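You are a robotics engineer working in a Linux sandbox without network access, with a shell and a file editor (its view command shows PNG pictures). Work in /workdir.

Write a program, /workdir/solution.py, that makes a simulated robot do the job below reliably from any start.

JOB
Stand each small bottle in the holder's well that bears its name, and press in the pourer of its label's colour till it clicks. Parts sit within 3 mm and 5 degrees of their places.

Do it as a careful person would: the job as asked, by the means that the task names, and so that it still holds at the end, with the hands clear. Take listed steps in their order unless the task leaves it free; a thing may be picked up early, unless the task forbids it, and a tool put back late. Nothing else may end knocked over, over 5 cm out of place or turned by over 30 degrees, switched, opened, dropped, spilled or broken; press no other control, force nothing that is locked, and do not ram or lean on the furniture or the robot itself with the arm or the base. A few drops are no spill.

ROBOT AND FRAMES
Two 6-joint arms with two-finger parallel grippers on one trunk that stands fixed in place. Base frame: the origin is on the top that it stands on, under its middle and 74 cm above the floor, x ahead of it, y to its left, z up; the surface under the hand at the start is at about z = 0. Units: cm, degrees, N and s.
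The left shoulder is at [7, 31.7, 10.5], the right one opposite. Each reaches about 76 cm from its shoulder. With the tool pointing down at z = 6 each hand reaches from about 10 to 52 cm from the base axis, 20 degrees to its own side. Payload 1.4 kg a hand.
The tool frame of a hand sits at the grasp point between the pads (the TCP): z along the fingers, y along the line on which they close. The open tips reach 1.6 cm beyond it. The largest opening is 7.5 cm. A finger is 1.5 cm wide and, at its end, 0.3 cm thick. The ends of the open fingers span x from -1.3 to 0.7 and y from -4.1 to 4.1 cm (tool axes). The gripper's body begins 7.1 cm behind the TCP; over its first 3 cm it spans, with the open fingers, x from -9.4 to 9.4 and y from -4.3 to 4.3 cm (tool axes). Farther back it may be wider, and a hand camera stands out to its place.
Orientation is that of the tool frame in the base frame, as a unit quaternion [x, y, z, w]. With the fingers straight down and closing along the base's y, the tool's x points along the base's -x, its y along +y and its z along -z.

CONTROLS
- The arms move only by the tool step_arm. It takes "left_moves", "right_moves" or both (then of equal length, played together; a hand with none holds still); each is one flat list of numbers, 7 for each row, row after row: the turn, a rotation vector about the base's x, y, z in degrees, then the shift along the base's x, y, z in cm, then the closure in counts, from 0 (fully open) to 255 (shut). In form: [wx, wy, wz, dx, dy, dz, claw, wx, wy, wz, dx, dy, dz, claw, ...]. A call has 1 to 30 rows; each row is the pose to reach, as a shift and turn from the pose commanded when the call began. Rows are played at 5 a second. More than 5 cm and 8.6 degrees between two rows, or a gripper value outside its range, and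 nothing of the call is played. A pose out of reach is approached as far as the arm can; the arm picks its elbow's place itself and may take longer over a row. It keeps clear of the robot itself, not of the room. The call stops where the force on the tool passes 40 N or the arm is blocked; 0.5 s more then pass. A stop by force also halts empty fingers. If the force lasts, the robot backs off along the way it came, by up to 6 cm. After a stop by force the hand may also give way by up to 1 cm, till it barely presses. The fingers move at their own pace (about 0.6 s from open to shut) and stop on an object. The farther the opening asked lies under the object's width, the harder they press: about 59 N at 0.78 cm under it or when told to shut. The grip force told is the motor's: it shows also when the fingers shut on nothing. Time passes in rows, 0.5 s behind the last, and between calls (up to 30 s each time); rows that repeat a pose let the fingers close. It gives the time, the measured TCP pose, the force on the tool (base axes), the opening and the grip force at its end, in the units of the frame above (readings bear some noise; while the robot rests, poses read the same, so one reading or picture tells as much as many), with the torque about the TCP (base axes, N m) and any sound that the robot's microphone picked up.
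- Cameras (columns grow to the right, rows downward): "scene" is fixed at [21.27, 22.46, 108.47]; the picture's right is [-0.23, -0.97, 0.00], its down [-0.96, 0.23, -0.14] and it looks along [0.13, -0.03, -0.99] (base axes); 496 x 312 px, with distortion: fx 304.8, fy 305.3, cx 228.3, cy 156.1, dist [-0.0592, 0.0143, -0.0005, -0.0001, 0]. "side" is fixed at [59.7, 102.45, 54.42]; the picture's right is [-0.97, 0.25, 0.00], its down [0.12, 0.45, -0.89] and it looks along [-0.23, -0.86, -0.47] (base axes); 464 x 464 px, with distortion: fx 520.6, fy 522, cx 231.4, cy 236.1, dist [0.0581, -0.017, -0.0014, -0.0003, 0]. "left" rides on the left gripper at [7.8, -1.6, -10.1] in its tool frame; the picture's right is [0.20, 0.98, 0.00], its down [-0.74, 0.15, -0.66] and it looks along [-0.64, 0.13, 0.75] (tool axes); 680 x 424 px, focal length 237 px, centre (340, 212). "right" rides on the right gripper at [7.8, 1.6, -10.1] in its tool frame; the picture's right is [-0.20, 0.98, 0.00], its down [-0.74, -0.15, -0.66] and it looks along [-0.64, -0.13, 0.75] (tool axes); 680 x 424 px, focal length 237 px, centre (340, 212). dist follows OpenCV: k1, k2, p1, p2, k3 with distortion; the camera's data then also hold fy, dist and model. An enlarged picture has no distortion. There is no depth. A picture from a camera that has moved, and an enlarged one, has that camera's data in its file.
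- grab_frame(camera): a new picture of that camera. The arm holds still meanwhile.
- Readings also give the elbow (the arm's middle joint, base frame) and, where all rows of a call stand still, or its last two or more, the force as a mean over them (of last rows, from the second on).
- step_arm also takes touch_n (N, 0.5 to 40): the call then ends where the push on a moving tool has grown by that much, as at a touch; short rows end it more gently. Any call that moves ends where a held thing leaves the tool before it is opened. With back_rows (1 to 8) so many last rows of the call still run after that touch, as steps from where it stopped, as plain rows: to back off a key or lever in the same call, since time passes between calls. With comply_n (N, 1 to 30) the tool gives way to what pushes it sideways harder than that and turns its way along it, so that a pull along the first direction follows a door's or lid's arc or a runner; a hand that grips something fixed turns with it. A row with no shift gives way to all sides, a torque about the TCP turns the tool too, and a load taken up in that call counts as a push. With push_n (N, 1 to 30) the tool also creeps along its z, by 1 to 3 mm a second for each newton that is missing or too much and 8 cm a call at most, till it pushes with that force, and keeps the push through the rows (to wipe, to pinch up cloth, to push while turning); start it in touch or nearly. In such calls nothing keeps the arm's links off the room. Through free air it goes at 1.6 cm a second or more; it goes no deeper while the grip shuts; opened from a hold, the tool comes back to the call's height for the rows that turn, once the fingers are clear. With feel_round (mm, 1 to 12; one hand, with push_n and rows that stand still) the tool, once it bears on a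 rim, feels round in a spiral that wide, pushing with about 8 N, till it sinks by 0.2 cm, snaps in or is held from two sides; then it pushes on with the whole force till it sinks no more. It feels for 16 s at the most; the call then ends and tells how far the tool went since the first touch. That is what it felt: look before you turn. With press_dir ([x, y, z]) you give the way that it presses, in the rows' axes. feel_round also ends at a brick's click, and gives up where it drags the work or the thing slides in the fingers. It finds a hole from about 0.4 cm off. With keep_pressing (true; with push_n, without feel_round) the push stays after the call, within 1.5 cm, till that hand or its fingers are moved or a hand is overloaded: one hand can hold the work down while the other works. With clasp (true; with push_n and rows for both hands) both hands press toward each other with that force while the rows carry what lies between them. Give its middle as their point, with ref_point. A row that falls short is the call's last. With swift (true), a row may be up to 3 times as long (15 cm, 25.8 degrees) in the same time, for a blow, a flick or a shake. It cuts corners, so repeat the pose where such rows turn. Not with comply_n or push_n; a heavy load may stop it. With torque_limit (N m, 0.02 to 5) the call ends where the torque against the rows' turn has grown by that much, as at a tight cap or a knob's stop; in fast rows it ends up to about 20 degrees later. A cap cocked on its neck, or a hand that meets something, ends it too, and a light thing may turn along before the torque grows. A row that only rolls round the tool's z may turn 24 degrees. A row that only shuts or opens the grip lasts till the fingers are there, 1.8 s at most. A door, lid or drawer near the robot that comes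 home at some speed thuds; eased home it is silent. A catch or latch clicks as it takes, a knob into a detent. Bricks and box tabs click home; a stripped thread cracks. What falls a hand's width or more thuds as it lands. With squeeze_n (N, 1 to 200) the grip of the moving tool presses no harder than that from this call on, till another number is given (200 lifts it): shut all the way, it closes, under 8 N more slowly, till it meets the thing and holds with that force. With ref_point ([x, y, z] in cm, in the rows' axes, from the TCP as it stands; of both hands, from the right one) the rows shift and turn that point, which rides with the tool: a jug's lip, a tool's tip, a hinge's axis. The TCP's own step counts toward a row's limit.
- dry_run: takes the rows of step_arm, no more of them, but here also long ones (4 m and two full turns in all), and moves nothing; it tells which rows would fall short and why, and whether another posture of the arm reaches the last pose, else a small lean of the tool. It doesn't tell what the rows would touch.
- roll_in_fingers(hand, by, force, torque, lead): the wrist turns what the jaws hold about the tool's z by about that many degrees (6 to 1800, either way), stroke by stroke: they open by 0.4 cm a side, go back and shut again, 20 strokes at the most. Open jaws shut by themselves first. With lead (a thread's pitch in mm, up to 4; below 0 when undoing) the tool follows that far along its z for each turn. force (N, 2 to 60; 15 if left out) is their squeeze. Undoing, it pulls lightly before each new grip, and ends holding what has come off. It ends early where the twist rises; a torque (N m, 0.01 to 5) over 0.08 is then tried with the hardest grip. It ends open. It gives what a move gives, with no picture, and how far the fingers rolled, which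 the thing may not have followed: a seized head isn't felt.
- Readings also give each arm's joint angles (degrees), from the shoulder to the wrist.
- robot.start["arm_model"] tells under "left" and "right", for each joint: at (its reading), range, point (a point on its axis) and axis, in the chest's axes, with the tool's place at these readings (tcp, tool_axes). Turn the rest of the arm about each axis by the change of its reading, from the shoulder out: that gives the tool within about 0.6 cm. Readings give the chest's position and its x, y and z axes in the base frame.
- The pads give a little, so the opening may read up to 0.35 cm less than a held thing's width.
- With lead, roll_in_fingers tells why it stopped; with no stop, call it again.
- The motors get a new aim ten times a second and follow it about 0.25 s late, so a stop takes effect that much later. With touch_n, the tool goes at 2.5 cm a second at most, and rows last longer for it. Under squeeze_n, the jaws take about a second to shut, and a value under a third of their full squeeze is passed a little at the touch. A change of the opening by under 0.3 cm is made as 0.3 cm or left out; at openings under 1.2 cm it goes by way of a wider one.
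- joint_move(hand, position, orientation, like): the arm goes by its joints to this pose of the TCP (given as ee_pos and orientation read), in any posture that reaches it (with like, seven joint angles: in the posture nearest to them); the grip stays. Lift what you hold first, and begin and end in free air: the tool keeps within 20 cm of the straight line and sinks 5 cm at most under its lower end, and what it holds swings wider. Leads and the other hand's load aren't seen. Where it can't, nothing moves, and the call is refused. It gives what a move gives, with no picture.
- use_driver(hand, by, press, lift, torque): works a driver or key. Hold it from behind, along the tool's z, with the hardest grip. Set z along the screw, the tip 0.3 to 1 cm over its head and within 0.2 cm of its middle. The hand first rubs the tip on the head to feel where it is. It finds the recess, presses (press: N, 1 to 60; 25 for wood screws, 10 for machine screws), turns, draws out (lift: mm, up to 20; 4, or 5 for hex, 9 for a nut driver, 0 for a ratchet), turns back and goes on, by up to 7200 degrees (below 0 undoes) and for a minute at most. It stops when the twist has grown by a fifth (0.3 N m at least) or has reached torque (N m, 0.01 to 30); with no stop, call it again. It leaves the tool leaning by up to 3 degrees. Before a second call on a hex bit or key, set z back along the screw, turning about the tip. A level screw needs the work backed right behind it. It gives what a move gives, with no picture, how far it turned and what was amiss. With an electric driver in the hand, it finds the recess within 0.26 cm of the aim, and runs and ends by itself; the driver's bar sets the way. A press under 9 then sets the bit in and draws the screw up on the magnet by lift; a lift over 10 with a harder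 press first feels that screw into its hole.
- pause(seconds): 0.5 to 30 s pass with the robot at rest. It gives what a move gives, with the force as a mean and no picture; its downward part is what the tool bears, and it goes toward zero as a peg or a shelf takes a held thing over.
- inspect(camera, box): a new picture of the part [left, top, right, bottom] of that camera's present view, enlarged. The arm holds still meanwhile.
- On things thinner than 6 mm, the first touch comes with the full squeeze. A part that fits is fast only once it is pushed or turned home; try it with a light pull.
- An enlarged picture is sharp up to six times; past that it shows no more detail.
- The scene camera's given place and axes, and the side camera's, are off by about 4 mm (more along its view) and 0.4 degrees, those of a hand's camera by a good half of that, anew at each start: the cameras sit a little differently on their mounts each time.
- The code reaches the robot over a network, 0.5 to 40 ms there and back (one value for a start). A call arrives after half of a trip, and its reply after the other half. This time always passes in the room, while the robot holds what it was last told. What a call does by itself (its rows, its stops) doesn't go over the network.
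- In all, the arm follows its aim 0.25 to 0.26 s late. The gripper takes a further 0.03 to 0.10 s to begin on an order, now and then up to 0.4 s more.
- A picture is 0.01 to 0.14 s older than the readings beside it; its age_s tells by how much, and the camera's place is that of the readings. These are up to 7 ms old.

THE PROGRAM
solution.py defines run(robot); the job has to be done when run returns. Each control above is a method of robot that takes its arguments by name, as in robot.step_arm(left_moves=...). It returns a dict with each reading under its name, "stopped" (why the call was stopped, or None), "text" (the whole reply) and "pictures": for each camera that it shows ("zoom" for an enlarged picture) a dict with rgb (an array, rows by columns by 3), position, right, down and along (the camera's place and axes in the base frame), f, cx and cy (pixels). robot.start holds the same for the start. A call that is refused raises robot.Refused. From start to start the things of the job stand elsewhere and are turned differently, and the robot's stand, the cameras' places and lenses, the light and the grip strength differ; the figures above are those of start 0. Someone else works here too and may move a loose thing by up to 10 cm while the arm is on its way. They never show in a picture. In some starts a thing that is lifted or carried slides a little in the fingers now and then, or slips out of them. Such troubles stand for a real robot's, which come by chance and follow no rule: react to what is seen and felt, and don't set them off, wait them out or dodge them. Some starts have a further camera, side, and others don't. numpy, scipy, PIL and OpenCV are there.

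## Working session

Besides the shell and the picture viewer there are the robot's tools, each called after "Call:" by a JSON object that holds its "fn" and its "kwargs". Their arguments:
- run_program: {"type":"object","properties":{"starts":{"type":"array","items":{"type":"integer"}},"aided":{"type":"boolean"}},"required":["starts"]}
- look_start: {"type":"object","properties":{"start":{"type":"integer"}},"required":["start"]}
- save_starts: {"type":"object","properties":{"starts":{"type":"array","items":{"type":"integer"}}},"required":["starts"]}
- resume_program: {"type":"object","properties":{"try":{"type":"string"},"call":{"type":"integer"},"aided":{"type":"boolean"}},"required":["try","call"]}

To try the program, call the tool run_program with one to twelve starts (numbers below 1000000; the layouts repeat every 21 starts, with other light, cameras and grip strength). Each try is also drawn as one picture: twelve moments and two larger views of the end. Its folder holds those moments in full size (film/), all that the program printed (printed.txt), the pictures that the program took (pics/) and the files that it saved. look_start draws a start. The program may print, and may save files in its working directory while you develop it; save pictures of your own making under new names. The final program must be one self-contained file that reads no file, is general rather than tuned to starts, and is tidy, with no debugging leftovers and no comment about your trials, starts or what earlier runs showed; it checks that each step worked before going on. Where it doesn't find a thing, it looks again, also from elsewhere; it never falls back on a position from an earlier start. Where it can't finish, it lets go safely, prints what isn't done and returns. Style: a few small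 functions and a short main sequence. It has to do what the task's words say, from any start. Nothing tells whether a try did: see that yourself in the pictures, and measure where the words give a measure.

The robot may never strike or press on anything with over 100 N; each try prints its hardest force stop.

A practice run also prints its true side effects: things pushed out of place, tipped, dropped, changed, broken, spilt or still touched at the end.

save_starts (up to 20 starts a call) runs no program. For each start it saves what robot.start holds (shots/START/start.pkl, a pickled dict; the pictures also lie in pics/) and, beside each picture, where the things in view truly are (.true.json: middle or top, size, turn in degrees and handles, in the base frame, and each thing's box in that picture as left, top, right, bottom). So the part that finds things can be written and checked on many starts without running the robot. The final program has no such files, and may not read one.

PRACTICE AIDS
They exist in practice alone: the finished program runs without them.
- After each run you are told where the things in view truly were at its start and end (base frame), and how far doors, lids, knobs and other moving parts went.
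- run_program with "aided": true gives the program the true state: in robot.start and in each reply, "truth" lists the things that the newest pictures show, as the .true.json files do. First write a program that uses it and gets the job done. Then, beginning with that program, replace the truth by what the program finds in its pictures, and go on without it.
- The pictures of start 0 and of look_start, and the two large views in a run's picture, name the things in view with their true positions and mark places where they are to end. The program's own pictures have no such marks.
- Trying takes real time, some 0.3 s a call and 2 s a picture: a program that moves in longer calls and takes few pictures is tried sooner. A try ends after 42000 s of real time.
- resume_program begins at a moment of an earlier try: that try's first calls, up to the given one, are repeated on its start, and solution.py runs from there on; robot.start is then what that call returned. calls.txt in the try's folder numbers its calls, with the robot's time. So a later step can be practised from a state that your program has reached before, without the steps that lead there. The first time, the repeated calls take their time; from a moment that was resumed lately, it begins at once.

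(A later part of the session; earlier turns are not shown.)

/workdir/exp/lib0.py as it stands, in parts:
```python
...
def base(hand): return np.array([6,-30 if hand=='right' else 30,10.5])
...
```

View /workdir/v/a.png

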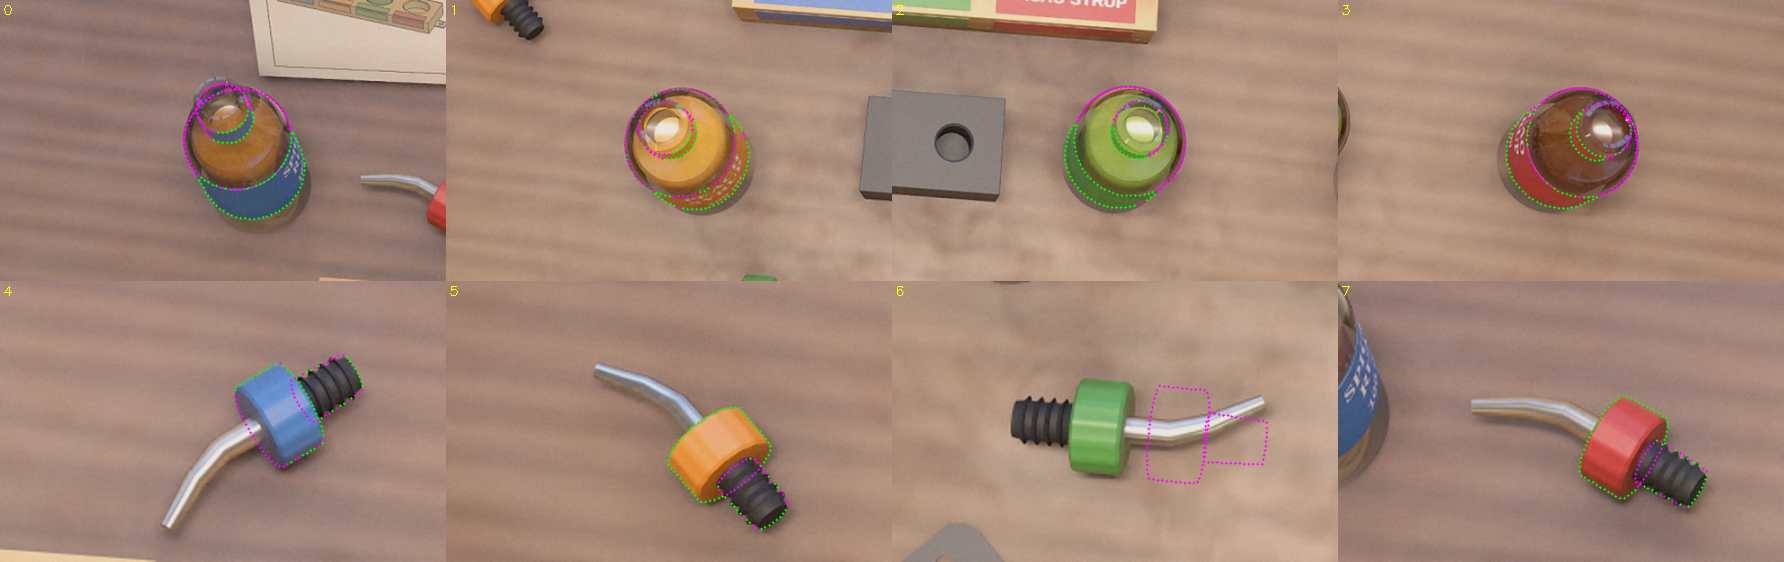

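```bash
cd /workdir
mkdir -p src; cat > src/a_geometry.py <<'E'
"""Stand four bottles in their named wells and press a pourer of the same colour into each.

Lengths are in cm and angles in degrees. A pose is a 4 x 4 matrix in the base frame.
"""
import itertools
from dataclasses import dataclass, field

import cv2
import numpy as np
from numpy.linalg import inv, norm
from scipy.optimize import least_squares
from scipy.sparse.csgraph import dijkstra
from scipy.spatial.transform import Rotation

COLOURS = ("blue", "orange", "green", "red")  # in the leaflet's order
WELLS = (-12.75, -4.25, 4.25, 12.75)
HOLDER_TOP, WELL_FLOOR, WELL_RADIUS = 3.4, 1.0, 2.8
HOLES, BLOCK_TOP = (-7.5, -2.5, 2.5, 7.5), 2.8
MOUTH = 11.8  # above the bottle's foot
CORK, COLLAR = 2.0, 2.75  # the cork's length and the collar's middle, from the cork's end
UP = np.array([0.0, 0.0, 1.0])


class Setback(Exception):
    """A step did not work out; it can be tried anew after another look."""


# ---------------------------------------------------------------- geometry

def pose(place=(0, 0, 0), turn=(0, 0, 0)):
    """A pose from a place and a rotation vector or matrix."""
    T = np.eye(4)
    T[:3, 3] = place
    T[:3, :3] = turn if np.ndim(turn) == 2 else cv2.Rodrigues(np.radians(np.array(turn, float)))[0]
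    return T


def apply(T, points):
    return np.asarray(points) @ T[:3, :3].T + T[:3, 3]


def nudged(T, change):
    """T, shifted by change[:3] and turned about its own origin by change[3:]."""
    return pose(T[:3, 3] + change[:3], change[3:]) @ pose(turn=T[:3, :3])


def gap(A, B):
    """The change that takes pose A to pose B."""
    return np.r_[B[:3, 3] - A[:3, 3], Rotation.from_matrix(B[:3, :3] @ A[:3, :3].T).as_rotvec(degrees=True)]


def raised(T, height):
    return pose(height * UP) @ T


def unit(v):
    return v / (norm(v, axis=-1, keepdims=True) + 1e-9)


def tilt(T):
    return np.degrees(np.arccos(np.clip(T[2, 2], -1, 1)))


def ramp(x, low, high):
    return np.clip((x - low) / (high - low), 0, 1)


def ring(radius, z, x=0.0, corners=32):
    a = (np.arange(corners) + 0.5) * 2 * np.pi / corners
    return np.c_[x + radius * np.cos(a), radius * np.sin(a), np.full(corners, z)]


def cuboid(xs, ys, zs):
    return np.array(list(itertools.product(xs, ys, zs)), float)


E
cat > src/b_things.py <<'E'
# ---------------------------------------------------------------- things

@dataclass(eq=False)
class Thing:
    kind: str
    pose: np.ndarray
    colour: object = None  # for the holder, the colours of its four name labels


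def outlines(thing):
    """The convex patches that a thing shows: (corners, shade, 1 if the shade is inside, else -1)."""
    c = thing.colour
    if thing.kind == "bottle":
        return [(np.r_[ring(2.73, 2.5), ring(2.73, 6.85)], c, 1), (ring(2.73, 6.85), c, -1),
                (np.r_[ring(1.28, 9.52), ring(1.28, 10.8)], c, 1), (ring(1.28, 10.8), c, -1)]
    if thing.kind == "pourer":
        return [(np.r_[ring(1.4, 2.0), ring(1.515, 2.1), ring(1.515, 3.4), ring(1.4, 3.5)], c, 1),
                (np.r_[ring(0.62, 0.0), ring(0.7, 0.1), ring(0.76, 1.9)], "dark", 1)]
    if thing.kind == "block":
        return [(cuboid((-10, 10), (-2.5, 2.5), (0, BLOCK_TOP)), "dark", 1)]
    if thing.kind == "leaflet":
        return [(np.array([[x, y, z] for x in (-21, 21) for y, z in ((0, 0.3), (15.1, 26.5))]), "paper", 1)]
    patches = []
    for x, label, ends in zip(WELLS, c, ((-17.5, -8.5), (-8.5, 0), (0, 8.5), (8.5, 17.5))):
        patches += [(cuboid((x - 3.6, x + 3.6), (-5.7, -3.6), [HOLDER_TOP]), label, 1),
                    (cuboid(ends, (-6, 4), [HOLDER_TOP]), "wood", 1),
                    (ring(WELL_RADIUS, HOLDER_TOP - 0.25, x), "wood", -1)]
    return patches


BALLS = {  # x, y, z, radius: stand-ins for a carried thing
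    "bottle": np.array([[0, 0, 6.5, 2.9], [0, 0, 3, 2.9], [0, 0, 10.7, 1.5]]
                       + [[*p, 0.8] for p in ring(2.0, 0.8, corners=8)]),
    "pourer": np.array([[0, 0, 0.7, 0.75], [0, 0, COLLAR, 1.5], [0, 0, 4.7, 0.6], [0.5, 0, 6.3, 0.6],
                        [1.3, 0, 7.6, 0.5]])}


def solid(local, middle, half):
    """Distance of points from a box (three half sizes) or an upright cylinder (radius, half height)."""
    d = np.abs(local - middle)
    if len(half) == 2:
        d = np.stack([np.hypot(d[..., 0], d[..., 1]), d[..., 2]], -1)
    d = d - half
    return norm(np.maximum(d, 0), axis=-1) + np.minimum(d.max(-1), 0)


def distance(thing, points):
    """Distance of points from a thing's surface."""
    p = apply(inv(thing.pose), points)
    if thing.kind == "bottle":
        return np.min([solid(p, (0, 0, 4.2), (2.75, 4.2)), solid(p, (0, 0, 8.6), (2.0, 0.4)),
                       solid(p, (0, 0, 10), (1.3, 1.8))], axis=0)
    if thing.kind == "pourer":
        return np.min([norm(p - ball[:3], axis=-1) - ball[3] for ball in BALLS["pourer"]], axis=0)
    if thing.kind == "block":
        return solid(p, (0, 0, 1.4), (10, 2.5, 1.4))
    if thing.kind == "leaflet":
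        return solid(apply(pose(turn=(30, 0, 0)), p), (0, 10, 15), (21.5, 10.3, 16))
    if thing.kind == "pole":
        return np.minimum(solid(p, (0, 0, 5), (4.8, 5)), solid(p, (-1.5, 0, 50), (3.5, 50)))
    if thing.kind == "arm":
        return solid(p, (3, 0, 25), (24, 7, 25))
    off_well = np.hypot(np.abs(np.abs(p[..., 0]) - 8.5) - 4.25, p[..., 1])
    hollow = np.minimum(WELL_RADIUS - off_well, p[..., 2] - WELL_FLOOR)
    return np.maximum(solid(p, (0, -1, 0), (17.5, 5, HOLDER_TOP)), hollow)


E
cat > src/c_arm.py <<'E'
# ---------------------------------------------------------------- the arm

# Joints: swivel, shoulder, elbow, wrist pitch, wrist yaw, roll. At zero the forearm is level and the tool
# points down. For each: its axis and its place in the link before it.
JOINTS = ((2, (0, 0, 0)), (1, (2, 0, 0)), (1, (0, 0, 26.4)), (1, (24.5, 0, 6)), (0, (0, 0, -7.4)), (2, (0, 0, 0)))
TOOL = pose((-4.4, 0, -16.63), (0, 180, 0))
LOWEST, HIGHEST = np.array([-146, -70, -80, -160, -86, -116]), np.array([146, 110, 75, -4, 86, 116])
SWEEP = np.array([0.6, 0.6, 0.5, 0.35, 0.3, 0.2])  # cm that the hand goes for each degree of a joint
FULL_OPENING = 7.5


def link_poses(base, q):
    """Poses of the six links and the tool, for one set of joint angles or many."""
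    q, T, poses = np.radians(q), base, []
    for (axis, place), angle in zip(JOINTS, q.T):
        step = np.tile(pose(place), q.shape[:-1] + (1, 1))
        i, j = (axis + 1) % 3, (axis + 2) % 3
        step[..., i, i] = step[..., j, j] = np.cos(angle)
        step[..., j, i], step[..., i, j] = np.sin(angle), -np.sin(angle)
        T = T @ step
        poses.append(T)
    return poses + [T @ TOOL]


def joint_angles(base, tool):
    """Joint angles for one tool pose or many; nan where it is too far."""
    W = inv(base) @ tool @ inv(TOOL)
    x, y, z = W[..., :3, 3].T
    swivel = np.arctan2(y, x)
    c, s = np.cos(swivel)[..., None], np.sin(swivel)[..., None]
    ahead, across = c * W[..., 0, :3] + s * W[..., 1, :3], c * W[..., 1, :3] - s * W[..., 0, :3]
    pitch = np.arctan2(ahead[..., 2], W[..., 2, 2])
    r, h = np.hypot(x, y) - 2 + 7.4 * np.sin(pitch), z + 7.4 * np.cos(pitch)
    upper, fore, span = 26.4, np.hypot(24.5, 6), np.hypot(r, h)
    with np.errstate(invalid="ignore"):
        shoulder = np.arctan2(r, h) - np.arccos((upper ** 2 + span ** 2 - fore ** 2) / (2 * upper * span))
        elbow = np.arccos((span ** 2 - upper ** 2 - fore ** 2) / (2 * upper * fore)) - np.arctan2(24.5, 6)
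    return np.degrees(np.stack([swivel, shoulder, elbow, pitch - shoulder - elbow,
                                -np.arcsin(np.clip(across[..., 2], -1, 1)),
                                np.arctan2(across[..., 0], across[..., 1])], -1))


def slack(q):
    """Degrees that are left to the nearest end of a joint's range."""
    return np.nan_to_num(np.minimum(q - LOWEST, HIGHEST - q).min(-1), nan=-99)


def hand_balls(opening, lens):
    """Balls (x, y, z, radius) that fill the hand, with more to spare the farther they are from the tips."""
    balls = [(x, side * (opening / 2 + r), z, r) for side in (-1, 1) for z, r, xs in (
        (1.45, 0.15, (-0.55, 0.55)), (0.3, 0.28, (-1.7, -0.6, 0.45)), (-1.2, 0.48, (-3, -1.4, 0.25)),
        (-3, 0.72, (-4.4, -2.2, 0)), (-5, 1.0, (-6.2, -3.2, -0.3)), (-6.4, 1.15, (-8.3, -5.7, -3, -0.4))) for x in xs]
    balls += [(*p, 1.5) for p in cuboid((-8, -5.5, -3, -0.5), (-3, 0, 3), [-8.4])]
    balls += [(-4.4, 0, z, 3.1) for z in (-11.5, -14.5, -17)]
    balls += [(x, lens[1, 3] * x / 8, -11.3, r) for x, r in ((1.5, 0.8), (4, 0.8), (6.5, 0.8), (8.8, 1.6))]
    balls = np.array(balls)
    balls[:, 3] += 0.08 * (1.45 - balls[:, 2])
    return balls


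LINK_BALLS = {1: np.array([(0, 0, z, 4.2) for z in (6, 11, 16, 21, 26)]),
              2: np.array([(x, 0, 6, 4.2) for x in (3, 8, 13, 18, 24)]),
              3: np.array([(4, 0, -3, 4.0), (6.8, 0, -7.4, 5.0)])}


class Arm:
    """One arm, with what is known of its errors. Its joint angles are those that the motors read."""

    def __init__(self, robot, hand):
        self.robot, self.hand, self.side = robot, hand, 1 if hand == "right" else -1
        start = robot.start
        self.base = pose(np.array(start["chest position"]) + [*start["arm_model"][hand]["point"][0][:2], 0])
        self.errors = np.zeros(15)  # of the joints' zeros, of the base's place and of the hand's pose
        self.drift = np.eye(4)  # what the last look has shown beyond these
        self.lag = np.outer([-1, 1], [0.25, 0.8, 0.8, 0.6, 0.65, 0.7])  # aim less reading, falling and rising
        self.claw, self.load, self.heard = 0, None, ""
        self.read(start)
        self.aim = self.q.copy()
        self.lens = inv(self.tool()) @ View(start["pictures"][hand]).pose

    def read(self, reply):
        a = reply[self.hand + "_joint angles"]
        q = np.array([self.side * a[0], a[1], a[3] - 90, a[4] - 90, self.side * (90 - a[5]), -self.side * a[6]])
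        places = link_poses(self.base, q + np.r_[np.zeros((1, 6)), np.eye(6)])[-1][:, :3, 3]
        self.q = q + (reply[self.hand + "_ee_pos"] - places[0]) @ np.linalg.pinv(places[1:] - places[0])
        self.opening = reply[self.hand + "_opening"]
        self.force = np.array(reply.get(self.hand + "_mean force", reply[self.hand + "_contact_force"]))
        self.reply = reply

    def tool(self, q=None):
        """Where the tool truly is, or would be at the joint angles q."""
        e = self.errors
        q = self.q if q is None else q
        return link_poses(pose(e[6:9]) @ self.base, q + e[:6])[-1] @ pose(e[9:12], e[12:]) @ self.drift

    def solve(self, tool):
        e = self.errors
        return joint_angles(pose(e[6:9]) @ self.base, tool @ inv(pose(e[9:12], e[12:]) @ self.drift)) - e[:6]

    def clearance(self, qs, things, opening, load=None):
        """For each set of joint angles, the least distance of arm, hand and load from table and things."""
        fit = slack(qs) >= 0
        room = np.full(len(qs), -9.0)
        if fit.any():
            links = link_poses(pose(self.errors[6:9]) @ self.base, qs[fit] + self.errors[:6])
            groups = [(links[i], balls) for i, balls in LINK_BALLS.items()]
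            groups.append((self.tool(qs[fit]), hand_balls(opening, self.lens)))
            if load:
                groups.append((self.tool(qs[fit]) @ load.pose, BALLS[load.kind]))
            points = np.concatenate([np.einsum("nij,kj->nki", T[:, :3, :3], balls[:, :3]) + T[:, None, :3, 3]
                                     for T, balls in groups], 1)
            radii = np.concatenate([balls[:, 3] for _, balls in groups])
            room[fit] = (np.min([points[..., 2]] + [distance(t, points) for t in things], 0) - radii).min(1)
        return room

    def play(self, aims, **options):
        """Send one row for each set of joint angles."""
        for first in range(0, len(aims), 30):
            batch = np.array(aims[first:first + 30])
            origin = link_poses(self.base, self.aim)[-1]
            rows = [[*g[3:], *g[:3], self.claw] for g in (gap(origin, T) for T in link_poses(self.base, batch)[-1])]
            self.read(self.robot.step_arm(**{self.hand + "_moves": np.ravel(rows).tolist()}, **options))
            self.aim = batch[-1]
            if self.reply["stopped"]:
                self.aim = self.q.copy()
                raise Setback(f"the arm was stopped: {self.reply['stopped']}")

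    def follow(self, path, speed=3.5):
        """Go through the joint angles of a path at up to speed cm a row, leading each joint by its friction."""
        path = np.vstack([self.q, path])
        lead, aims = self.aim - self.q, [self.aim]
        for before, q in zip(path, path[1:]):
            lead = np.where(q - before > 0.01, self.lag[1], np.where(q - before < -0.01, self.lag[0], lead))
            aims += list(np.linspace(aims[-1], q + lead, int(np.abs(q + lead - aims[-1]).max() / 2) + 2)[1:])
        aims = np.clip(aims, LOWEST - 2, HIGHEST + 2)
        tools = link_poses(self.base, aims)[-1]
        steps = [max(norm(g[:3]) / speed, norm(g[3:]) / (2 * speed), 1e-6) for g in map(gap, tools, tools[1:])]
        done = np.r_[0, np.cumsum(steps)]
        pace = np.minimum(1, 0.4 * np.minimum(np.arange(1, done[-1] + 3), np.arange(1, done[-1] + 3)[::-1]))
        marks = np.cumsum(pace) * done[-1] / pace.sum()
        self.play(list(np.array([np.interp(marks, done, joint) for joint in aims.T]).T) + [aims[-1]])

    def settle(self, tool, within=0.1, tries=5):
        """Bring the tool to a pose close by, joint by joint, learning how far each trails its aim."""
        goal = self.solve(tool)
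        if slack(goal) < -2:
            raise Setback("a pose is out of reach")
        for _ in range(tries):
            miss = gap(self.tool(), tool)
            if norm(miss[:3]) < within and norm(miss[3:]) < 8 * within:
                break
            before, off = self.q, goal - self.q
            way, moving = (off > 0).astype(int), np.abs(off) * SWEEP > 0.4 * within
            aim = np.where(moving, goal + self.lag[way, range(6)], self.aim)
            self.play(list(np.linspace(self.aim, aim, int(np.abs(aim - self.aim).max() / 2) + 2)[1:]) + [aim])
            self.lag[way, range(6)] = np.where(moving, np.clip(self.aim - self.q, -3, 3), self.lag[way, range(6)])

    def glide(self, tool, speed=1.5):
        """Move the tool along a straight line."""
        path = self.solve(line(self.tool(), tool))[1:]
        if slack(path).min() < -2:
            raise Setback("a pose is out of reach")
        self.follow(path, speed)

    def grip(self, opening, **options):
        self.claw = round(255 * (1 - opening / FULL_OPENING))
        self.play([self.aim] * 5, **options)


def line(A, B):
    """Poses about 1 cm apart from A to B."""
    change = gap(A, B)
    count = int(max(norm(change[:3]), norm(change[3:]) / 4)) + 2
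    return np.array([nudged(A, share * change) for share in np.linspace(0, 1, count)])


def route(nodes, joints_of, clearance_of, fare):
    """The cheapest free path from the first node to the second, by way of the others, as joint angles."""
    room = clearance_of(joints_of(nodes))
    keep = (room > 2) | (np.arange(len(nodes)) < 2)
    nodes, room = nodes[keep], np.minimum(room[keep] - 0.3, 1.5)
    cost, paths = fare(nodes[:, None], nodes[None]) + 3, {}
    while True:
        before = dijkstra(cost, directed=False, indices=0, return_predecessors=True)[1]
        if before[1] < 0 or len(paths) > 600:
            raise Setback("no free way was found")
        stops = [1]
        while stops[0]:
            stops.insert(0, before[stops[0]])
        legs = list(zip(stops, stops[1:]))
        for a, b in legs:
            if (a, b) not in paths:
                share = np.linspace(0, 1, int(cost[a, b] / 1.5) + 2)
                qs = paths[a, b] = joints_of(nodes[a] + share[:, None] * (nodes[b] - nodes[a]))
                needed = np.minimum(1.5, np.minimum(room[a] + share * cost[a, b] / 8,
                                                    room[b] + (1 - share) * cost[a, b] / 8))
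                if (clearance_of(qs) < needed).any() or np.abs(np.diff(qs, axis=0)).max() > 30:
                    cost[a, b] = cost[b, a] = 0
        if all(cost[leg] for leg in legs):
            return np.vstack([paths[leg][1:] for leg in legs])


def travel(arm, goal, things):
    """Take the hand, and a pourer in it, to the joint angles goal."""
    rng = np.random.default_rng(0)
    start = np.clip(arm.q, LOWEST, HIGHEST)
    nodes = start + rng.random((400, 1)) * (goal - start)
    nodes += (rng.normal(0, 1, (400, 6)) * [10, 14, 12, 18, 15, 15] + [0, -14, -4, -18, 0, 0]) * rng.random((400, 1)) * 2
    path = route(np.vstack([start, goal, nodes]), lambda q: q,
                 lambda q: arm.clearance(q, things, arm.opening, arm.load),
                 lambda a, b: norm((a - b) * SWEEP, axis=-1))
    arm.follow(path)
    arm.drift = np.eye(4)


E
cat > src/d_seeing.py <<'E'
# ---------------------------------------------------------------- seeing

HUES = {  # hue, its tolerance, and the saturations between which the shade comes in
    "blue": (221, 25, 0.2, 0.4), "green": (115, 38, 0.15, 0.35), "red": (358, 9, 0.35, 0.55),
    "orange": (23, 7, 0.42, 0.68), "wood": (34, 8, 0.15, 0.3)}


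def likeness(rgb, shade):
    """How well each pixel shows a shade, from 0 to 1."""
    h, s, v = cv2.split(cv2.cvtColor(rgb, cv2.COLOR_RGB2HSV))
    if shade == "dark":
        return ramp(v, 0.55, 0.15) * ramp(s * v, 0.12, 0.05)
    if shade == "paper":
        return ramp(v, 0.4, 0.75) * ramp(s, 0.4, 0.25)
    hue, width, pale, full = HUES[shade]
    like = ramp(np.abs((h - hue + 180) % 360 - 180), width + 7, width) * ramp(s, pale, full) * ramp(v, 0.04, 0.1)
    return like * np.minimum(1.6 * v, 1 + v / 2) if shade == "wood" else like


class View:
    """A picture with its camera."""

    def __init__(self, picture):
        self.rgb = picture["rgb"].astype(np.float32) / 255
        self.size = np.array(self.rgb.shape[1::-1])
        axes = np.array([picture["right"], picture["down"], picture["along"]]).T
        self.pose = pose(picture["position"], Rotation.from_matrix(axes).as_matrix())
        self.f = np.array([picture["f"], picture.get("fy", picture["f"])])
        self.centre = np.array([picture["cx"], picture["cy"]]) - 0.5
        self.bend = picture.get("dist", (0, 0))
        self.on_hand, self.blurred = False, {}

    def pixels(self, local):
        """Pixels of points that are given in the camera's frame."""
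        xy = local[..., :2] / np.maximum(local[..., 2:], 0.01)
        r2 = np.minimum((xy ** 2).sum(-1, keepdims=True), 2)
        return self.centre + self.f * xy * (1 + self.bend[0] * r2 + self.bend[1] * r2 ** 2)

    def project(self, points):
        return self.pixels(apply(inv(self.pose), points))

    def holds(self, uv, margin=0):
        return ((uv >= margin) & (uv <= self.size - 1 - margin)).all(-1)

    def sample(self, uv, blur):
        if blur not in self.blurred:
            self.blurred[blur] = cv2.GaussianBlur(self.rgb, (0, 0), blur)
        return cv2.remap(self.blurred[blur], uv.astype(np.float32), None, cv2.INTER_LINEAR,
                         borderMode=cv2.BORDER_REPLICATE)


def find_edges(view, corners, shade, sign, reach):
    """Seek a patch's edge within reach cm of its outline; corners are in the camera's frame.

    Gives a function from the corners to the edge's misses, and a weight for each miss.
    """
    uv = view.pixels(corners)
    if corners[:, 2].min() < 1 or (uv.max(0) < 0).any() or (uv.min(0) > view.size).any():
        return None
    a = cv2.convexHull(uv.astype(np.float32), returnPoints=False).ravel()
    b = np.roll(a, -1)
    run = np.cumsum(norm(uv[b] - uv[a], axis=1) + 1e-6)
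    marks = np.arange(2, run[-1], max(4, run[-1] / 120))
    k = np.searchsorted(run, marks)
    a, b = a[k], b[k]
    back = ((run[k] - marks) / (norm(uv[b] - uv[a], axis=1) + 1e-6))[:, None]
    keep = view.holds(uv[a] * back + uv[b] * (1 - back), 4)
    if not keep.any():
        return None
    a, b, back = a[keep], b[keep], back[keep]
    spots, outward = uv[a] * back + uv[b] * (1 - back), sign * unit(uv[b] - uv[a])[:, ::-1] * [1, -1]
    span = reach * view.f[0] / corners[:, 2].mean()
    step = max(1, round(span / 10))
    half = max(2, int(span / step))
    rgb = view.sample(spots[:, None] + step * np.arange(-half - 3, half + 4)[:, None] * outward[:, None], 0.7 * step)
    like = likeness(rgb, shade)
    contrast = norm(rgb[:, 4:-2] - rgb[:, 2:-4], axis=2) / (norm(rgb[:, 3:-3], axis=2) + 0.15)
    score = contrast * np.clip((like[:, :-6] + like[:, 1:-5] - like[:, 5:-1] - like[:, 6:]) / 2, 0, 1)
    best = np.clip((score * np.exp(-0.7 * np.linspace(-1, 1, 2 * half + 1) ** 2)).argmax(1), 1, 2 * half - 1)
    low, peak, high = (contrast[range(len(best)), best + i] for i in (-1, 0, 1))
    shift = best - half + np.clip((high - low) / np.maximum(4 * peak - 2 * low - 2 * high, 1e-6), -1, 1)
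    found = (spots * outward).sum(1) + step * shift

    def misses(moved):
        uv = view.pixels(moved)
        return (((uv[a] * back + uv[b] * (1 - back)) * outward).sum(1) - found) / max(0.6, span / 6)

    return misses, ramp(score[range(len(best)), best], 0.01, 0.05)


def fit_outlines(views, things, arrange, spread, reaches):
    """Fit unknowns x, expected within spread of zero, to the things' outlines in the views.

    arrange(x) gives the cameras' poses and the things' poses. Returns x, its covariance and, for each view
    and thing, the share of each patch's outline that was seen where it belongs.
    """
    spread = np.array(spread, float)
    patches = [outlines(thing) for thing in things]
    keys = [(v, t, p) for v in range(len(views)) for t in range(len(things)) for p in range(len(patches[t]))]

    def corners(x, wanted):
        cameras, poses = arrange(x)
        seen_from = [[inv(C) @ T for T in poses] for C in cameras]
        return [apply(seen_from[v][t], patches[t][p][0]) for v, t, p in wanted]

    x, firmness = np.zeros(len(spread)), np.diag(spread ** -2)
    shares = [np.zeros((len(views), len(p))) for p in patches]
    for reach in reaches:
        edges = {(v, t, p): find_edges(views[v], c, *patches[t][p][1:], reach)
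                 for (v, t, p), c in zip(keys, corners(x, keys))}
        edges = {key: edge for key, edge in edges.items() if edge}
        if not edges:
            return x, inv(firmness), shares
        tried = np.array([np.concatenate([misses(c) for (misses, _), c in zip(edges.values(), corners(x + d, edges))])
                          for d in np.r_[np.zeros((1, len(x))), 1e-3 * np.eye(len(x))]])
        miss, slope = tried[0], (tried[1:] - tried[0]).T / 1e-3
        trust, step = np.concatenate([weight for _, weight in edges.values()]), np.zeros(len(x))
        for width in (6, 4, 3, 2, 1.5, 1.5):
            weight = 0.25 * trust / (1 + ((miss + slope @ step) / width) ** 2) ** 2
            firmness = slope.T @ (slope * weight[:, None]) + np.diag(spread ** -2)
            step = -np.linalg.solve(firmness, slope.T @ (weight * miss) + x / spread ** 2)
        x = x + step
    hits = np.split(trust * (np.abs(miss + slope @ step) < 2.5), np.cumsum([len(w) for _, w in edges.values()]))
    for (v, t, p), hit in zip(edges, hits):
        shares[t][v, p] = hit.sum() / max(len(hit), 12)
    return x, inv(firmness), shares


def narrowing(reach, last):
    return np.r_[reach, np.geomspace(reach, last, 6), last]


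def locate(views, thing, spread, reach, last=0.15):
    """Fit one thing's pose, with the cameras where they are; gives the shares of its outlines seen."""
    first = thing.pose
    x, _, shares = fit_outlines(views, [thing], lambda x: ([v.pose for v in views], [nudged(first, x)]),
                                spread, narrowing(reach, last))
    thing.pose = nudged(first, x)
    return shares[0]


GRID = np.stack(np.meshgrid(np.arange(-20, 100.0), np.arange(-90, 90.0), [0.0], indexing="ij"), -1)[:, :, 0]


def scan(views, probes, yaws):
    """The pose on the table at which probes (x, y, z, shades, weight) score best, and that score."""
    maps = {}
    for z, shades in {probe[2:4] for probe in probes}:
        spots = [view.project(GRID + z * UP) for view in views]
        maps[z, shades] = np.max([likeness(view.sample(uv, 1.0), shade) * view.holds(uv)
                                  for view, uv in zip(views, spots) for shade in shades.split()], 0)
    best = (-np.inf, None)
    for yaw in yaws:
        turn = pose(turn=yaw * UP)
        score = sum(weight * np.roll(maps[z, shades], -np.rint(apply(turn, (x, y, 0))[:2]).astype(int), (0, 1))
                    for x, y, z, shades, weight in probes)
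        if score.max() > best[0]:
            best = (score.max(), pose(GRID.reshape(-1, 3)[score.argmax()]) @ turn)
    return best[1], best[0] / sum(probe[4] for probe in probes if probe[4] > 0)


E
cat > tools/build.sh <<'E'
#!/bin/bash
# build.sh [extra files...]  -> solution.py
cd /workdir; cat src/*.py "$@" > solution.py; python3 -m py_compile solution.py && wc -l solution.py
E
chmod +x tools/build.sh
cat > exp/t4.py <<'E'
from tools.util import *
import time
for f in sorted(glob.glob('src/*.py')): exec(compile(open(f).read(),f,'exec'))
def find_holder(views):
    probes=[(x+dx,-4.65,HOLDER_TOP,"blue green red",1) for x in WELLS for dx in (-3,0,3)]
    probes+=[(x,y,HOLDER_TOP,"wood",.5) for x in (-16.5,-8.5,0,8.5,16.5) for y in (-2,0.5,3)]
    probes+=[(x,y,HOLDER_TOP,"wood",-.5) for x,y in ((-19.5,2),(19.5,2),(-10,6),(0,6),(10,6))]
    return scan(views,probes,range(0,360,4))
for s in range(0,40):
    try: d=pickle.load(open(f'shots/{s}/start.pkl','rb'));T=json.load(open(f'shots/{s}/pics/000_scene.true.json'))['things']
    except: continue
    v=[View(d['pictures']['scene'])];t=time.time();H,sc=find_holder(v)
    tr={t['name']:t for t in T}
    yaw=np.degrees(np.arctan2(H[1,0],H[0,0]))
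    probes=[(x,15.1*u,26.5*u,"paper",1) for x in (-19.5,-10,0,10,19.5) for u in (.06,.3,.6)]+[(x,15.1*u,26.5*u,"paper",-1) for x in (-22.5,22.5) for u in (.06,.3,.6)]+[(x,-1.5,0,"paper",-1) for x in (-19.5,-10,0,10,19.5)]
    L,sl=scan(v,probes,yaw+np.arange(-45,46,3));L=Thing('leaflet',L);sh=locate(v,L,[2,2,.3,.3,.3,4],2,.4)
    print(s,H[:2,3],yaw.round(),round(sc,2),'| leaf',apply(L.pose,(0,9.6,0))[:2]-tr['leaflet']['centre'][:2],(np.degrees(np.arctan2(L.pose[1,0],L.pose[0,0]))-tr['leaflet']['yaw']).round(),round(sl,2),sh,round(time.time()-t,2))
E
python3 - < exp/t4.py
```

```text
0 [32. 24.] -132.0 0.53 | leaf [-0.25 -0.38] 1.0 0.89 [[0.97]] 0.11
1 [ 39. -18.] -44.0 0.62 | leaf [-0.28 -0.57] 0.0 0.94 [[0.9]] 0.1
2 [34. 10.] -136.0 0.43 | leaf [ 0.25 -0.8 ] 0.0 0.81 [[1.]] 0.1
3 [ 32. -10.] -44.0 0.73 | leaf [-0.66  0.54] 0.0 0.88 [[0.93]] 0.1
5 [27. -6.] 148.0 0.37 | leaf [4.28 3.02] 151.0 0.6 [[0.32]] 0.1
6 [ 31. -13.] 160.0 0.4 | leaf [9.71 7.82] 174.0 0.62 [[0.39]] 0.1
8 [ 35. -21.] -44.0 0.58 | leaf [-0.88 -0.52] 0.0 0.91 [[0.91]] 0.1
9 [-5. 12.] -40.0 0.46 | leaf [ 0.28 -0.06] 0.0 0.86 [[0.91]] 0.1
10 [ 37. -13.] -44.0 0.53 | leaf [0.2  0.41] 1.0 0.91 [[0.74]] 0.1
11 [-2. 36.] -88.0 0.41 | leaf [-0.38  0.28] -1.0 0.83 [[0.82]] 0.1
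12 [26. -4.] -36.0 0.48 | leaf [-0.57 -0.37] 0.0 0.88 [[0.76]] 0.1
13 [ 30. -14.] -44.0 0.54 | leaf [ 0.58 -1.1 ] 0.0 0.74 [[0.79]] 0.1
14 [47.  5.] 132.0 0.34 | leaf [-1.13 -3.44] 183.0 0.64 [[0.17]] 0.1
15 [ 41. -16.] 148.0 0.32 | leaf [-3.49 -3.69] 163.0 0.73 [[0.25]] 0.1
16 [-5. 11.] -36.0 0.59 | leaf [0.24 0.21] -0.0 0.85 [[0.79]] 0.1
17 [ 35. -20.] -44.0 0.63 | leaf [-0.81  0.45] -0.0 0.91 [[0.93]] 0.1
18 [34. 12.] -136.0 0.45 | leaf [0.11 0.95] -1.0 0.81 [[0.99]] 0.11
19 [ 40. -16.] 128.0 0.37 | leaf [-14.57  -9.89] 188.0 0.63 [[0.24]] 0.11
21 [32. 22.] 40.0 0.53 | leaf [ 33.51 -15.04] 224.0 0.64 [[0.1]] 0.1
22 [ 40. -18.] -44.0 0.68 | leaf [ 0.19 -0.86] 0.0 0.95 [[0.89]] 0.11
23 [33. 10.] -136.0 0.43 | leaf [ 0.1  -0.87] -0.0 0.77 [[0.91]] 0.1
24 [34. -9.] -44.0 0.53 | leaf [1.29 0.32] 0.0 0.76 [[0.91]] 0.1
26 [-5. 12.] -36.0 0.55 | leaf [ 0.54 -0.15] 0.0 0.87 [[0.98]] 0.1
27 [-4. 46.] -104.0 0.47 | leaf [-4.4   9.64] -44.0 0.81 [[0.2]] 0.1
28 [ 33. -10.] -44.0 0.62 | leaf [ 0.03 -0.51] -0.0 0.76 [[1.]] 0.1
29 [ 36. -21.] 128.0 0.37 | leaf [28.   -0.74] 151.0 0.64 [[0.3]] 0.1
30 [ 32. -16.] -40.0 0.44 | leaf [-0.99 -0.05] 0.0 0.75 [[0.71]] 0.1
31 [ 36. -14.] -48.0 0.55 | leaf [-0.19 -0.41] 0.0 0.89 [[1.]] 0.1
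32 [34. -9.] -24.0 0.32 | leaf [-0.14  0.85] 0.0 0.94 [[0.86]] 0.1
33 [-8. 18.] -44.0 0.45 | leaf [ 0.7  -0.37] -0.0 0.89 [[0.88]] 0.1
34 [-3.  9.] -20.0 0.42 | leaf [ 1.32 -0.13] 0.0 0.84 [[0.99]] 0.1
35 [-6. 19.] -48.0 0.41 | leaf [0.44 0.76] 1.0 0.83 [[0.94]] 0.1
36 [-8. 16.] -44.0 0.39 | leaf [4.63 4.95] -0.0 0.62 [[0.47]] 0.1
37 [31. -7.] -44.0 0.36 | leaf [0.85 0.92] -0.0 0.93 [[0.96]] 0.1
38 [ 37. -21.] -48.0 0.64 | leaf [0.98 0.42] 2.0 0.88 [[0.72]] 0.1
39 [34. 11.] -136.0 0.56 | leaf [-0.1   0.72] -0.0 0.92 [[1.]] 0.1
```

```bash
cd /workdir; cat > src/e_looking.py <<'E'
def box_round(view, point, radius):
    """The box in a whole picture that holds a ball, moved in from the picture's borders."""
    local = apply(inv(view.pose), point)
    half = np.clip(radius * view.f[0] * norm(local) / local[2] ** 2 / view.size[1], 1 / 12, 0.49) * view.size
    middle = np.clip(view.pixels(local), half, view.size - half)
    return [int(b) for b in (*(middle - half), *(middle + half))]


def hand_views(arm, *balls):
    """The hand camera's whole picture, and an enlarged one of each ball (point, radius)."""
    views = [View(arm.robot.grab_frame(camera=arm.hand)["pictures"][arm.hand])]
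    views[0].pose = arm.tool() @ arm.lens
    for point, radius in balls:
        box = box_round(views[0], point, radius)
        views.append(View(arm.robot.inspect(camera=arm.hand, box=box)["pictures"]["zoom"]))
        views[-1].pose = views[0].pose
    return views


def look(arm, views, spreads, hand_spread, reach, last=0.1):
    """Correct the hand's pose, and those of things, by the hand camera's views.

    spreads tells for each thing how far it may be off (None: not at all); for the load, in its own axes.
    Gives the shares of each thing's outlines that were seen, and the covariance of the hand's pose.
    """
    things, tool = list(spreads), arm.tool()
    first = {thing: thing.pose for thing in things}
    loose = [thing for thing in things if spreads[thing] is not None]

    def changed(x):
        poses = dict(first)
        for thing, change in zip(loose, x[6:].reshape(-1, 6)):
            held = thing is arm.load
            poses[thing] = first[thing] @ about(thing, change) if held else nudged(first[thing], change)
        return poses

    def arrange(x):
        hand = nudged(tool, x[:6])
        return [hand @ arm.lens] * len(views), [hand @ T if t is arm.load else T for t, T in changed(x).items()]

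    spread = np.concatenate([np.repeat(hand_spread, 3)] + [spreads[thing] for thing in loose])
    x, covariance, shares = fit_outlines(views, things, arrange, spread, narrowing(reach, last))
    for thing, T in changed(x).items():
        thing.pose = T
    arm.drift = arm.drift @ inv(tool) @ nudged(tool, x[:6])
    for view in views:
        view.pose = arm.tool() @ arm.lens
    return dict(zip(things, shares)), covariance[:6, :6]


def about(thing, change):
    """A change in a thing's own axes that turns it about its middle."""
    middle = pose((COLLAR if thing.kind == "pourer" else 7) * UP)
    return middle @ pose(change[:3], change[3:]) @ inv(middle)


def leaning(place, heading, lean, roll=0, sideways=0):
    """A tool pose whose fingers point down, swung toward a heading by lean."""
    return (pose(place, heading * UP) @ pose(turn=(0, -lean, 0)) @ pose(turn=(sideways, 0, 0))
            @ pose(turn=roll * UP) @ pose(turn=(0, 180, 0)))


def heading_of(arm, point):
    x, y = (point - arm.base[:3, 3])[:2]
    return np.degrees(np.arctan2(y, x))


def lookout(arm, heading, reach=20, height=24, lean=22, roll=0, sideways=0):
    """Joint angles that hold the hand above everything on the table."""
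    place = apply(pose([*arm.base[:2, 3], 0], heading * UP), (reach, 0, height))
    return arm.solve(leaning(place, heading, lean, roll, sideways))


def draw_in(arm):
    """Lift the hand straight up, then draw it in toward its shoulder."""
    here = arm.tool()[:3, 3]
    heading, reach = heading_of(arm, here), norm((here - arm.base[:3, 3])[:2])
    arm.glide(arm.tool(lookout(arm, heading, reach, 23, 27)), 3)
    arm.glide(arm.tool(lookout(arm, heading, 16)), 3)


def scene_view(robot, point=None, radius=None):
    if point is None:
        return View(robot.grab_frame(camera="scene")["pictures"]["scene"])
    box = box_round(View(robot.start["pictures"]["scene"]), point, radius)
    return View(robot.inspect(camera="scene", box=box)["pictures"]["zoom"])


def find_holder(views):
    probes = [(x + dx, -4.65, HOLDER_TOP, colour, 1) for x, colour in zip(WELLS, COLOURS) for dx in (-3, 0, 3)]
    probes += [(x, y, HOLDER_TOP, "wood", 0.3) for x in (-16.5, -8.5, 0, 8.5, 16.5) for y in (-2, 0.5, 3)]
    probes += [(x, -1, HOLDER_TOP, colour, -1) for x, colour in zip(WELLS, COLOURS) if colour != "orange"]
    return Thing("holder", scan(views, probes, range(0, 360, 3))[0], COLOURS)


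def find_leaflet(views, holder):
    heights = [(15.1 * share, 26.5 * share) for share in (0.06, 0.3, 0.6)]
    probes = [(x, y, z, "paper", 1) for x in (-19.5, -10, 0, 10, 19.5) for y, z in heights]
    probes += [(x, y, z, "paper", -1) for x in (-22.5, 22.5) for y, z in heights]
    probes += [(x, -1.5, 0, "paper", -1) for x in (-19.5, -10, 0, 10, 19.5)]
    facing = np.degrees(np.arctan2(holder.pose[1, 0], holder.pose[0, 0]))
    leaflet = Thing("leaflet", scan(views, probes, facing + np.arange(-45, 46, 3))[0])
    locate(views, leaflet, (2, 2, 0.3, 0.3, 0.3, 4), 2, 0.4)
    return leaflet


def calibrate(arm, holder, things):
    """Find the arm's errors by looking at the holder from several postures."""
    middle = holder.pose[:3, 3]
    heading, reach = heading_of(arm, middle), norm((middle - arm.base[:3, 3])[:2])
    sightings = []
    for turn, nearer, lean, roll, sideways in ((0, 12, 20, 0, 0), (20, 4, 25, -80, 0), (15, 10, 20, -30, -30),
                                               (0, 16, 45, 0, 0), (-15, 10, 20, 30, 30), (-20, 4, 25, 80, 0)):
        goal = lookout(arm, heading + turn, max(reach - nearer, 16), 22, lean, roll, sideways)
        if arm.clearance(goal[None], things, FULL_OPENING)[0] < 3:
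            continue
        travel(arm, goal, things)
        views = hand_views(arm)
        look(arm, views, {holder: None}, (1.5, 4), 3, 0.5)
        shares, covariance = look(arm, views, {holder: None}, (1.5, 4), 0.6, 0.2)
        if shares[holder].sum() > 3:
            firmness = np.linalg.cholesky(inv(covariance + np.diag(np.repeat([0.05, 0.15], 3) ** 2))).T
            sightings.append((arm.q, arm.tool(), firmness))
        arm.drift = np.eye(4)
        spread = np.repeat([2.5, 2.5, 0.8, 0.25, 0.3], 3)

        def misses(x):
            arm.errors = x * spread
            return np.concatenate([x] + [firm @ gap(arm.tool(q), seen) for q, seen, firm in sightings])

        arm.errors = least_squares(misses, np.zeros(15), loss="soft_l1", f_scale=3).x * spread
    print("calib", len(sightings), arm.errors, np.array([gap(arm.tool(q), seen) for q, seen, firm in sightings]))


E
cat > exp/dev.py <<'E'
# ---- dev helpers
import time, pickle, os
np.set_printoptions(precision=2,suppress=True,linewidth=170)
NAMES=dict(zip(('spiced','peach','basil','cacao'),COLOURS))
COUNT=[0]
def overlay(view,things,arm=None,k=1):
    im=cv2.resize((view.rgb[...,::-1]**.75*255).astype(np.uint8),None,fx=k,fy=k)
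    for t in things:
        T=arm.tool()@t.pose if arm is not None and t is arm.load else t.pose
        for X,s,sg in outlines(t):
            L=apply(inv(view.pose)@T,X)
            if L[:,2].min()<1: continue
            h=cv2.convexHull(((view.pixels(L)+.5)*k-.5).astype(np.float32))[:,0]
            for a,b in zip(h,np.roll(h,-1,0)):
                if np.abs(a).max()<5000 and np.abs(b).max()<5000:
                    for u in np.arange(0,1,6/max(norm(b-a),6)): cv2.circle(im,tuple(np.rint(a+u*(b-a)).astype(int)),0,(0,255,255),-1)
    return im
def dump(tag,views,things,arm=None):
    for i,v in enumerate(views):
        cv2.imwrite(f'd{COUNT[0]:03d}_{tag}_{i}.jpg',overlay(v,things,arm))
    COUNT[0]+=1
def true_things(reply):
    out={}
    for t in reply['truth']:
        n=t['name'].split()
        if n[-1]=='bottle': out['bottle',NAMES[n[0]]]=t
        elif n[-1]=='pourer': out['pourer',n[0]]=t
        else: out[n[-1],None]=t
    return out
def tell(arm,tag):
    r=arm.reply
    extra={k:v for k,v in r.items() if not k.startswith(('left_','right_','chest')) and k not in('text','pictures','truth','t','stopped') and 'allow' not in k}
    print(f'{tag:14s} t={r["t"]} tool',arm.tool()[:3,3],'aim-q',arm.aim-arm.q,'F',arm.force,'open',arm.opening,extra or '')
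E
cat > exp/e4.py <<'E'
def setup(robot):
    arms=[Arm(robot,h) for h in ('left','right')]
    for a in arms: draw_in(a)
    v=[scene_view(robot)];holder=find_holder(v);leaflet=find_leaflet(v,holder)
    arm,idle=sorted(arms,key=lambda a:norm(a.base[:2,3]-holder.pose[:2,3]))
    things=[holder,leaflet,Thing('pole',pose()),Thing('arm',pose([*idle.base[:2,3],0],idle.q[0]*UP))]
    travel(arm,lookout(arm,heading_of(arm,holder.pose[:3,3])-arm.side*75),things)
    vs=[scene_view(robot,apply(holder.pose,(x,-1,3)),9) for x in (-8,8)]
    locate(vs,holder,(2,2,1,.01,.01,4),1.5,.3);print(locate(vs,holder,(2,2,1,.01,.01,4),.3,.12),holder.pose[:3,3]);dump('holder',vs,[holder])
    holder.pose[2,3]=0
    calibrate(arm,holder,things)
    return arm,holder,things
def truth(robot,key): return true_things(robot.grab_frame(camera='scene')).get(key)
def run(robot):
    arm,holder,things=setup(robot)
    T=true_things(robot.start)
    B={c:Thing('bottle',pose([*T['bottle',c]['centre'][:2],0]),c) for c in COLOURS}
    things+=list(B.values())
    for c,h,lean,back in (('blue',11.1,20,4),('orange',6.8,15,8)):
        b=B[c];G=lambda:leaning(apply(b.pose,(0,0,h)),heading_of(arm,b.pose[:3,3]),lean)
        travel(arm,arm.solve(G()@pose((0,0,-back))),things)
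        vs=hand_views(arm,(apply(b.pose,(0,0,6)),7))
        print(look(arm,vs,{holder:None,b:(1.5,1.5,.01,.01,.01,.01)},(.3,.5),1.5)[0][b],b.pose[:3,3],gap(np.eye(4),arm.drift));dump('bottle',vs,[holder,b])
        arm.glide(G());arm.settle(G(),.2);tell(arm,'at grasp');print(gap(arm.tool(),G()))
        arm.grip(0);tell(arm,'shut')
        b.pose=inv(arm.tool())@b.pose;b.pose[1,3]=0;arm.load=b;rest=[t for t in things if t is not b]
        arm.glide(raised(arm.tool(),5));tell(arm,'lifted');print(true_things(robot.grab_frame(camera='right')).get(('bottle',c)))
        W=holder.pose@pose((WELLS[COLOURS.index(c)],0,0));hd=heading_of(arm,W[:3,3])
        arm.glide(leaning(W[:3,3]+(h+5)*UP,hd,lean),2);tell(arm,'above')
        for z in (4.6,3.9,3.9):
            vs=hand_views(arm,(apply(arm.tool()@b.pose,(0,0,5)),7))
            sh,cov=look(arm,vs,{holder:None,b:(.3,.3,.3,3,3,.01)},(.4,.8),.8);print(sh[b],sh[holder].sum(),np.sqrt(np.diag(cov)),gap(np.eye(4),arm.drift));dump('held',vs,[holder,b],arm)
            now=arm.tool()@b.pose;print('bottle at',now[:3,3],now[:3,2],'well',W[:3,3],true_things(robot.grab_frame(camera='right')).get(('bottle',c)))
            goal=pose(W[:3,3]+z*UP,Rotation.align_vectors([UP],[now[:3,2]])[0].as_matrix()@now[:3,:3])@inv(b.pose)
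            arm.settle(goal,.08);tell(arm,'settled');print(gap(arm.tool(),goal))
        for dz in (.5,1,1.5,2,2.5,3,3.3):
            arm.settle(raised(goal,-dz),.1,1);tell(arm,f'down {dz}')
        arm.grip(7.5);b.pose=pose(W[:3,3]+UP);arm.load=None;tell(arm,'open')
        arm.glide(arm.tool()@pose((0,0,-back)));print(true_things(robot.grab_frame(camera='right')).get(('bottle',c)))
    pickle.dump((arm.errors,arm.lag,arm.lens,arm.aim,holder.pose,things[1].pose,things[3].pose,{c:B[c].pose for c in B}),open('state.pkl','wb'))
    print(repr((arm.errors.tolist(),arm.aim.tolist())))
E
tools/build.sh exp/dev.py exp/e4.py
```

```text
727 solution.py
```

Call:
{"fn": "run_program", "kwargs": {"starts": [15], "aided": true}}

```text
start 15: the program ran to its end; ended at 103 s after 96 calls; force stops 0; side effects: none; picture: runs/007_start15/film.png
truly, at the start (base frame, cm): spiced rum bottle middle [31.5, 5.8, 5.9], turned 54.0 degrees; peach syrup bottle middle [17.0, -13.3, 5.9], turned 1.0 degrees; basil syrup bottle middle [42.4, -36.7, 5.9], turned 92.0 degrees; cacao syrup bottle middle [52.5, -46.7, 5.9], turned -160.0 degrees; blue pourer middle [51.0, -14.9, 1.5], turned -99.0 degrees; orange pourer middle [14.5, 1.7, 1.5], turned -179.0 degrees; green pourer middle [15.5, -21.9, 1.5], turned 44.0 degrees; red pourer middle [38.1, -1.1, 1.5], turned -162.0 degrees; pourer block middle [31.1, -25.5, 1.4], turned -45.0 degrees; leaflet middle [57.2, 3.2, 13.3], turned -43.0 degrees
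truly, at the end (base frame, cm): spiced rum bottle middle [30.9, -7.6, 6.9], turned 41.0 degrees; peach syrup bottle middle [37.0, -13.7, 6.9], turned -27.0 degrees; basil syrup bottle middle [42.4, -36.7, 5.9], turned 92.0 degrees; cacao syrup bottle middle [52.5, -46.7, 5.9], turned -160.0 degrees; blue pourer middle [51.0, -14.9, 1.5], turned -99.0 degrees; orange pourer middle [14.5, 1.7, 1.5], turned -179.0 degrees; green pourer middle [15.5, -21.9, 1.5], turned 44.0 degrees; red pourer middle [35.5, -2.0, 1.5], turned 18.0 degrees; pourer block middle [31.1, -25.5, 1.4], turned -45.0 degrees; leaflet middle [57.2, 3.2, 13.3], turned -43.0 degrees
3] [ 0.21  0.14  0.17  0.2   0.03 -0.22]
bottle at [ 37.33 -14.14   4.55] [0. 0. 1.] well [ 37.34 -14.07  -0.  ] {'name': 'peach syrup bottle', 'centre': [37.0, -13.7, 10.5], 'size': [5.4, 5.4, 11.8], 'yaw': -27.0, 'tilt': 0, 'foot_top_z': [4.6, 16.4]}
settled        t=90.2 tool [ 37.16 -14.19  10.67] aim-q [ 0.29  0.61 -1.83 -0.98 -0.8  -0.94] F [-2.2 -1.2 -4. ] open 5.32 
[ 0.03  0.02  0.05  0.02  0.03 -0.19]
[[0.6  0.19 0.91 0.32]
 [0.57 0.41 0.9  0.28]] 15.223083943128586 [0.01 0.01 0.01 0.07 0.07 0.03] [ 0.18  0.11  0.08  0.08 -0.08 -0.33]
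bottle at [ 37.35 -14.11   3.95] [-0. -0.  1.] well [ 37.34 -14.07  -0.  ] {'name': 'peach syrup bottle', 'centre': [37.0, -13.6, 9.9], 'size': [5.4, 5.4, 11.8], 'yaw': -27.0, 'tilt': 0, 'foot_top_z': [4.0, 15.8]}
settled        t=90.2 tool [ 37.19 -14.23  10.76] aim-q [ 0.29  0.61 -1.83 -0.98 -0.8  -0.94] F [-2.2 -1.2 -4. ] open 5.32 
[ 0.01  0.05 -0.05 -0.09  0.1  -0.  ]
down 0.5       t=91.7 tool [ 37.32 -14.07  10.12] aim-q [ 0.17  0.15  0.41 -1.14 -0.6  -0.84] F [ 0.3 -1.6 -1.4] open 5.32 
down 1         t=92.8 tool [ 37.23 -14.15   9.72] aim-q [-0.07 -2.07  0.5  -1.14  0.4  -0.54] F [ 2.5  0.6 -1.4] open 5.32 
down 1.5       t=93.7 tool [ 37.09 -14.15   9.21] aim-q [ 0.06 -1.99  0.35 -1.18  0.41  0.5 ] F [ 2.7  1.6 -2.1] open 5.32 
down 2         t=94.8 tool [ 37.17 -14.19   8.8 ] aim-q [-0.04  0.32  0.32 -1.23  0.33  0.39] F [-0.8 -0.6 -2.3] open 5.32 
down 2.5       t=95.8 tool [ 37.23 -14.24   8.25] aim-q [ 0.08  0.4   0.28 -1.21 -0.77 -0.62] F [-0.1 -0.3 -1.2] open 5.32 
down 3         t=96.7 tool [ 37.14 -14.24   7.75] aim-q [ 0.04  0.53  0.21 -1.32 -0.56  0.72] F [-0.3 -0.3  1.5] open 5.32 
down 3.3       t=97.6 tool [ 37.12 -14.14   7.71] aim-q [-0.05  0.69  0.69 -2.05  0.44  0.85] F [-0.6 -1.   4.3] open 5.32 
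open           t=100.1 tool [ 37.13 -14.22   7.77] aim-q [ 0.05  0.77  0.74 -2.16  0.54  0.95] F [0.01 0.03 0.12] open 7.51 
{'name': 'peach syrup bottle', 'centre': [37.0, -13.7, 6.9], 'size': [5.4, 5.4, 11.8], 'yaw': -27.0, 'tilt': 0, 'foot_top_z': [1.0, 12.8]}
([-1.0059258839812557, -0.24366996000903707, 0.5646061737648598, 1.3681511348133113, 1.3027709442412045, 2.136474412538866, 0.9245316260453139, -0.08552711139885069, -0.3409423245765139, -0.0872638363232082, -0.09869983596537621, -0.5053660137721102, -0.31483632115901655, 0.16382943468213135, -0.01875380562202698], [28.909318386755075, 4.887666257914344, -2.3029457295057165, -23.33673374673158, -1.2788806179476853, -2.3151820160441448])
```

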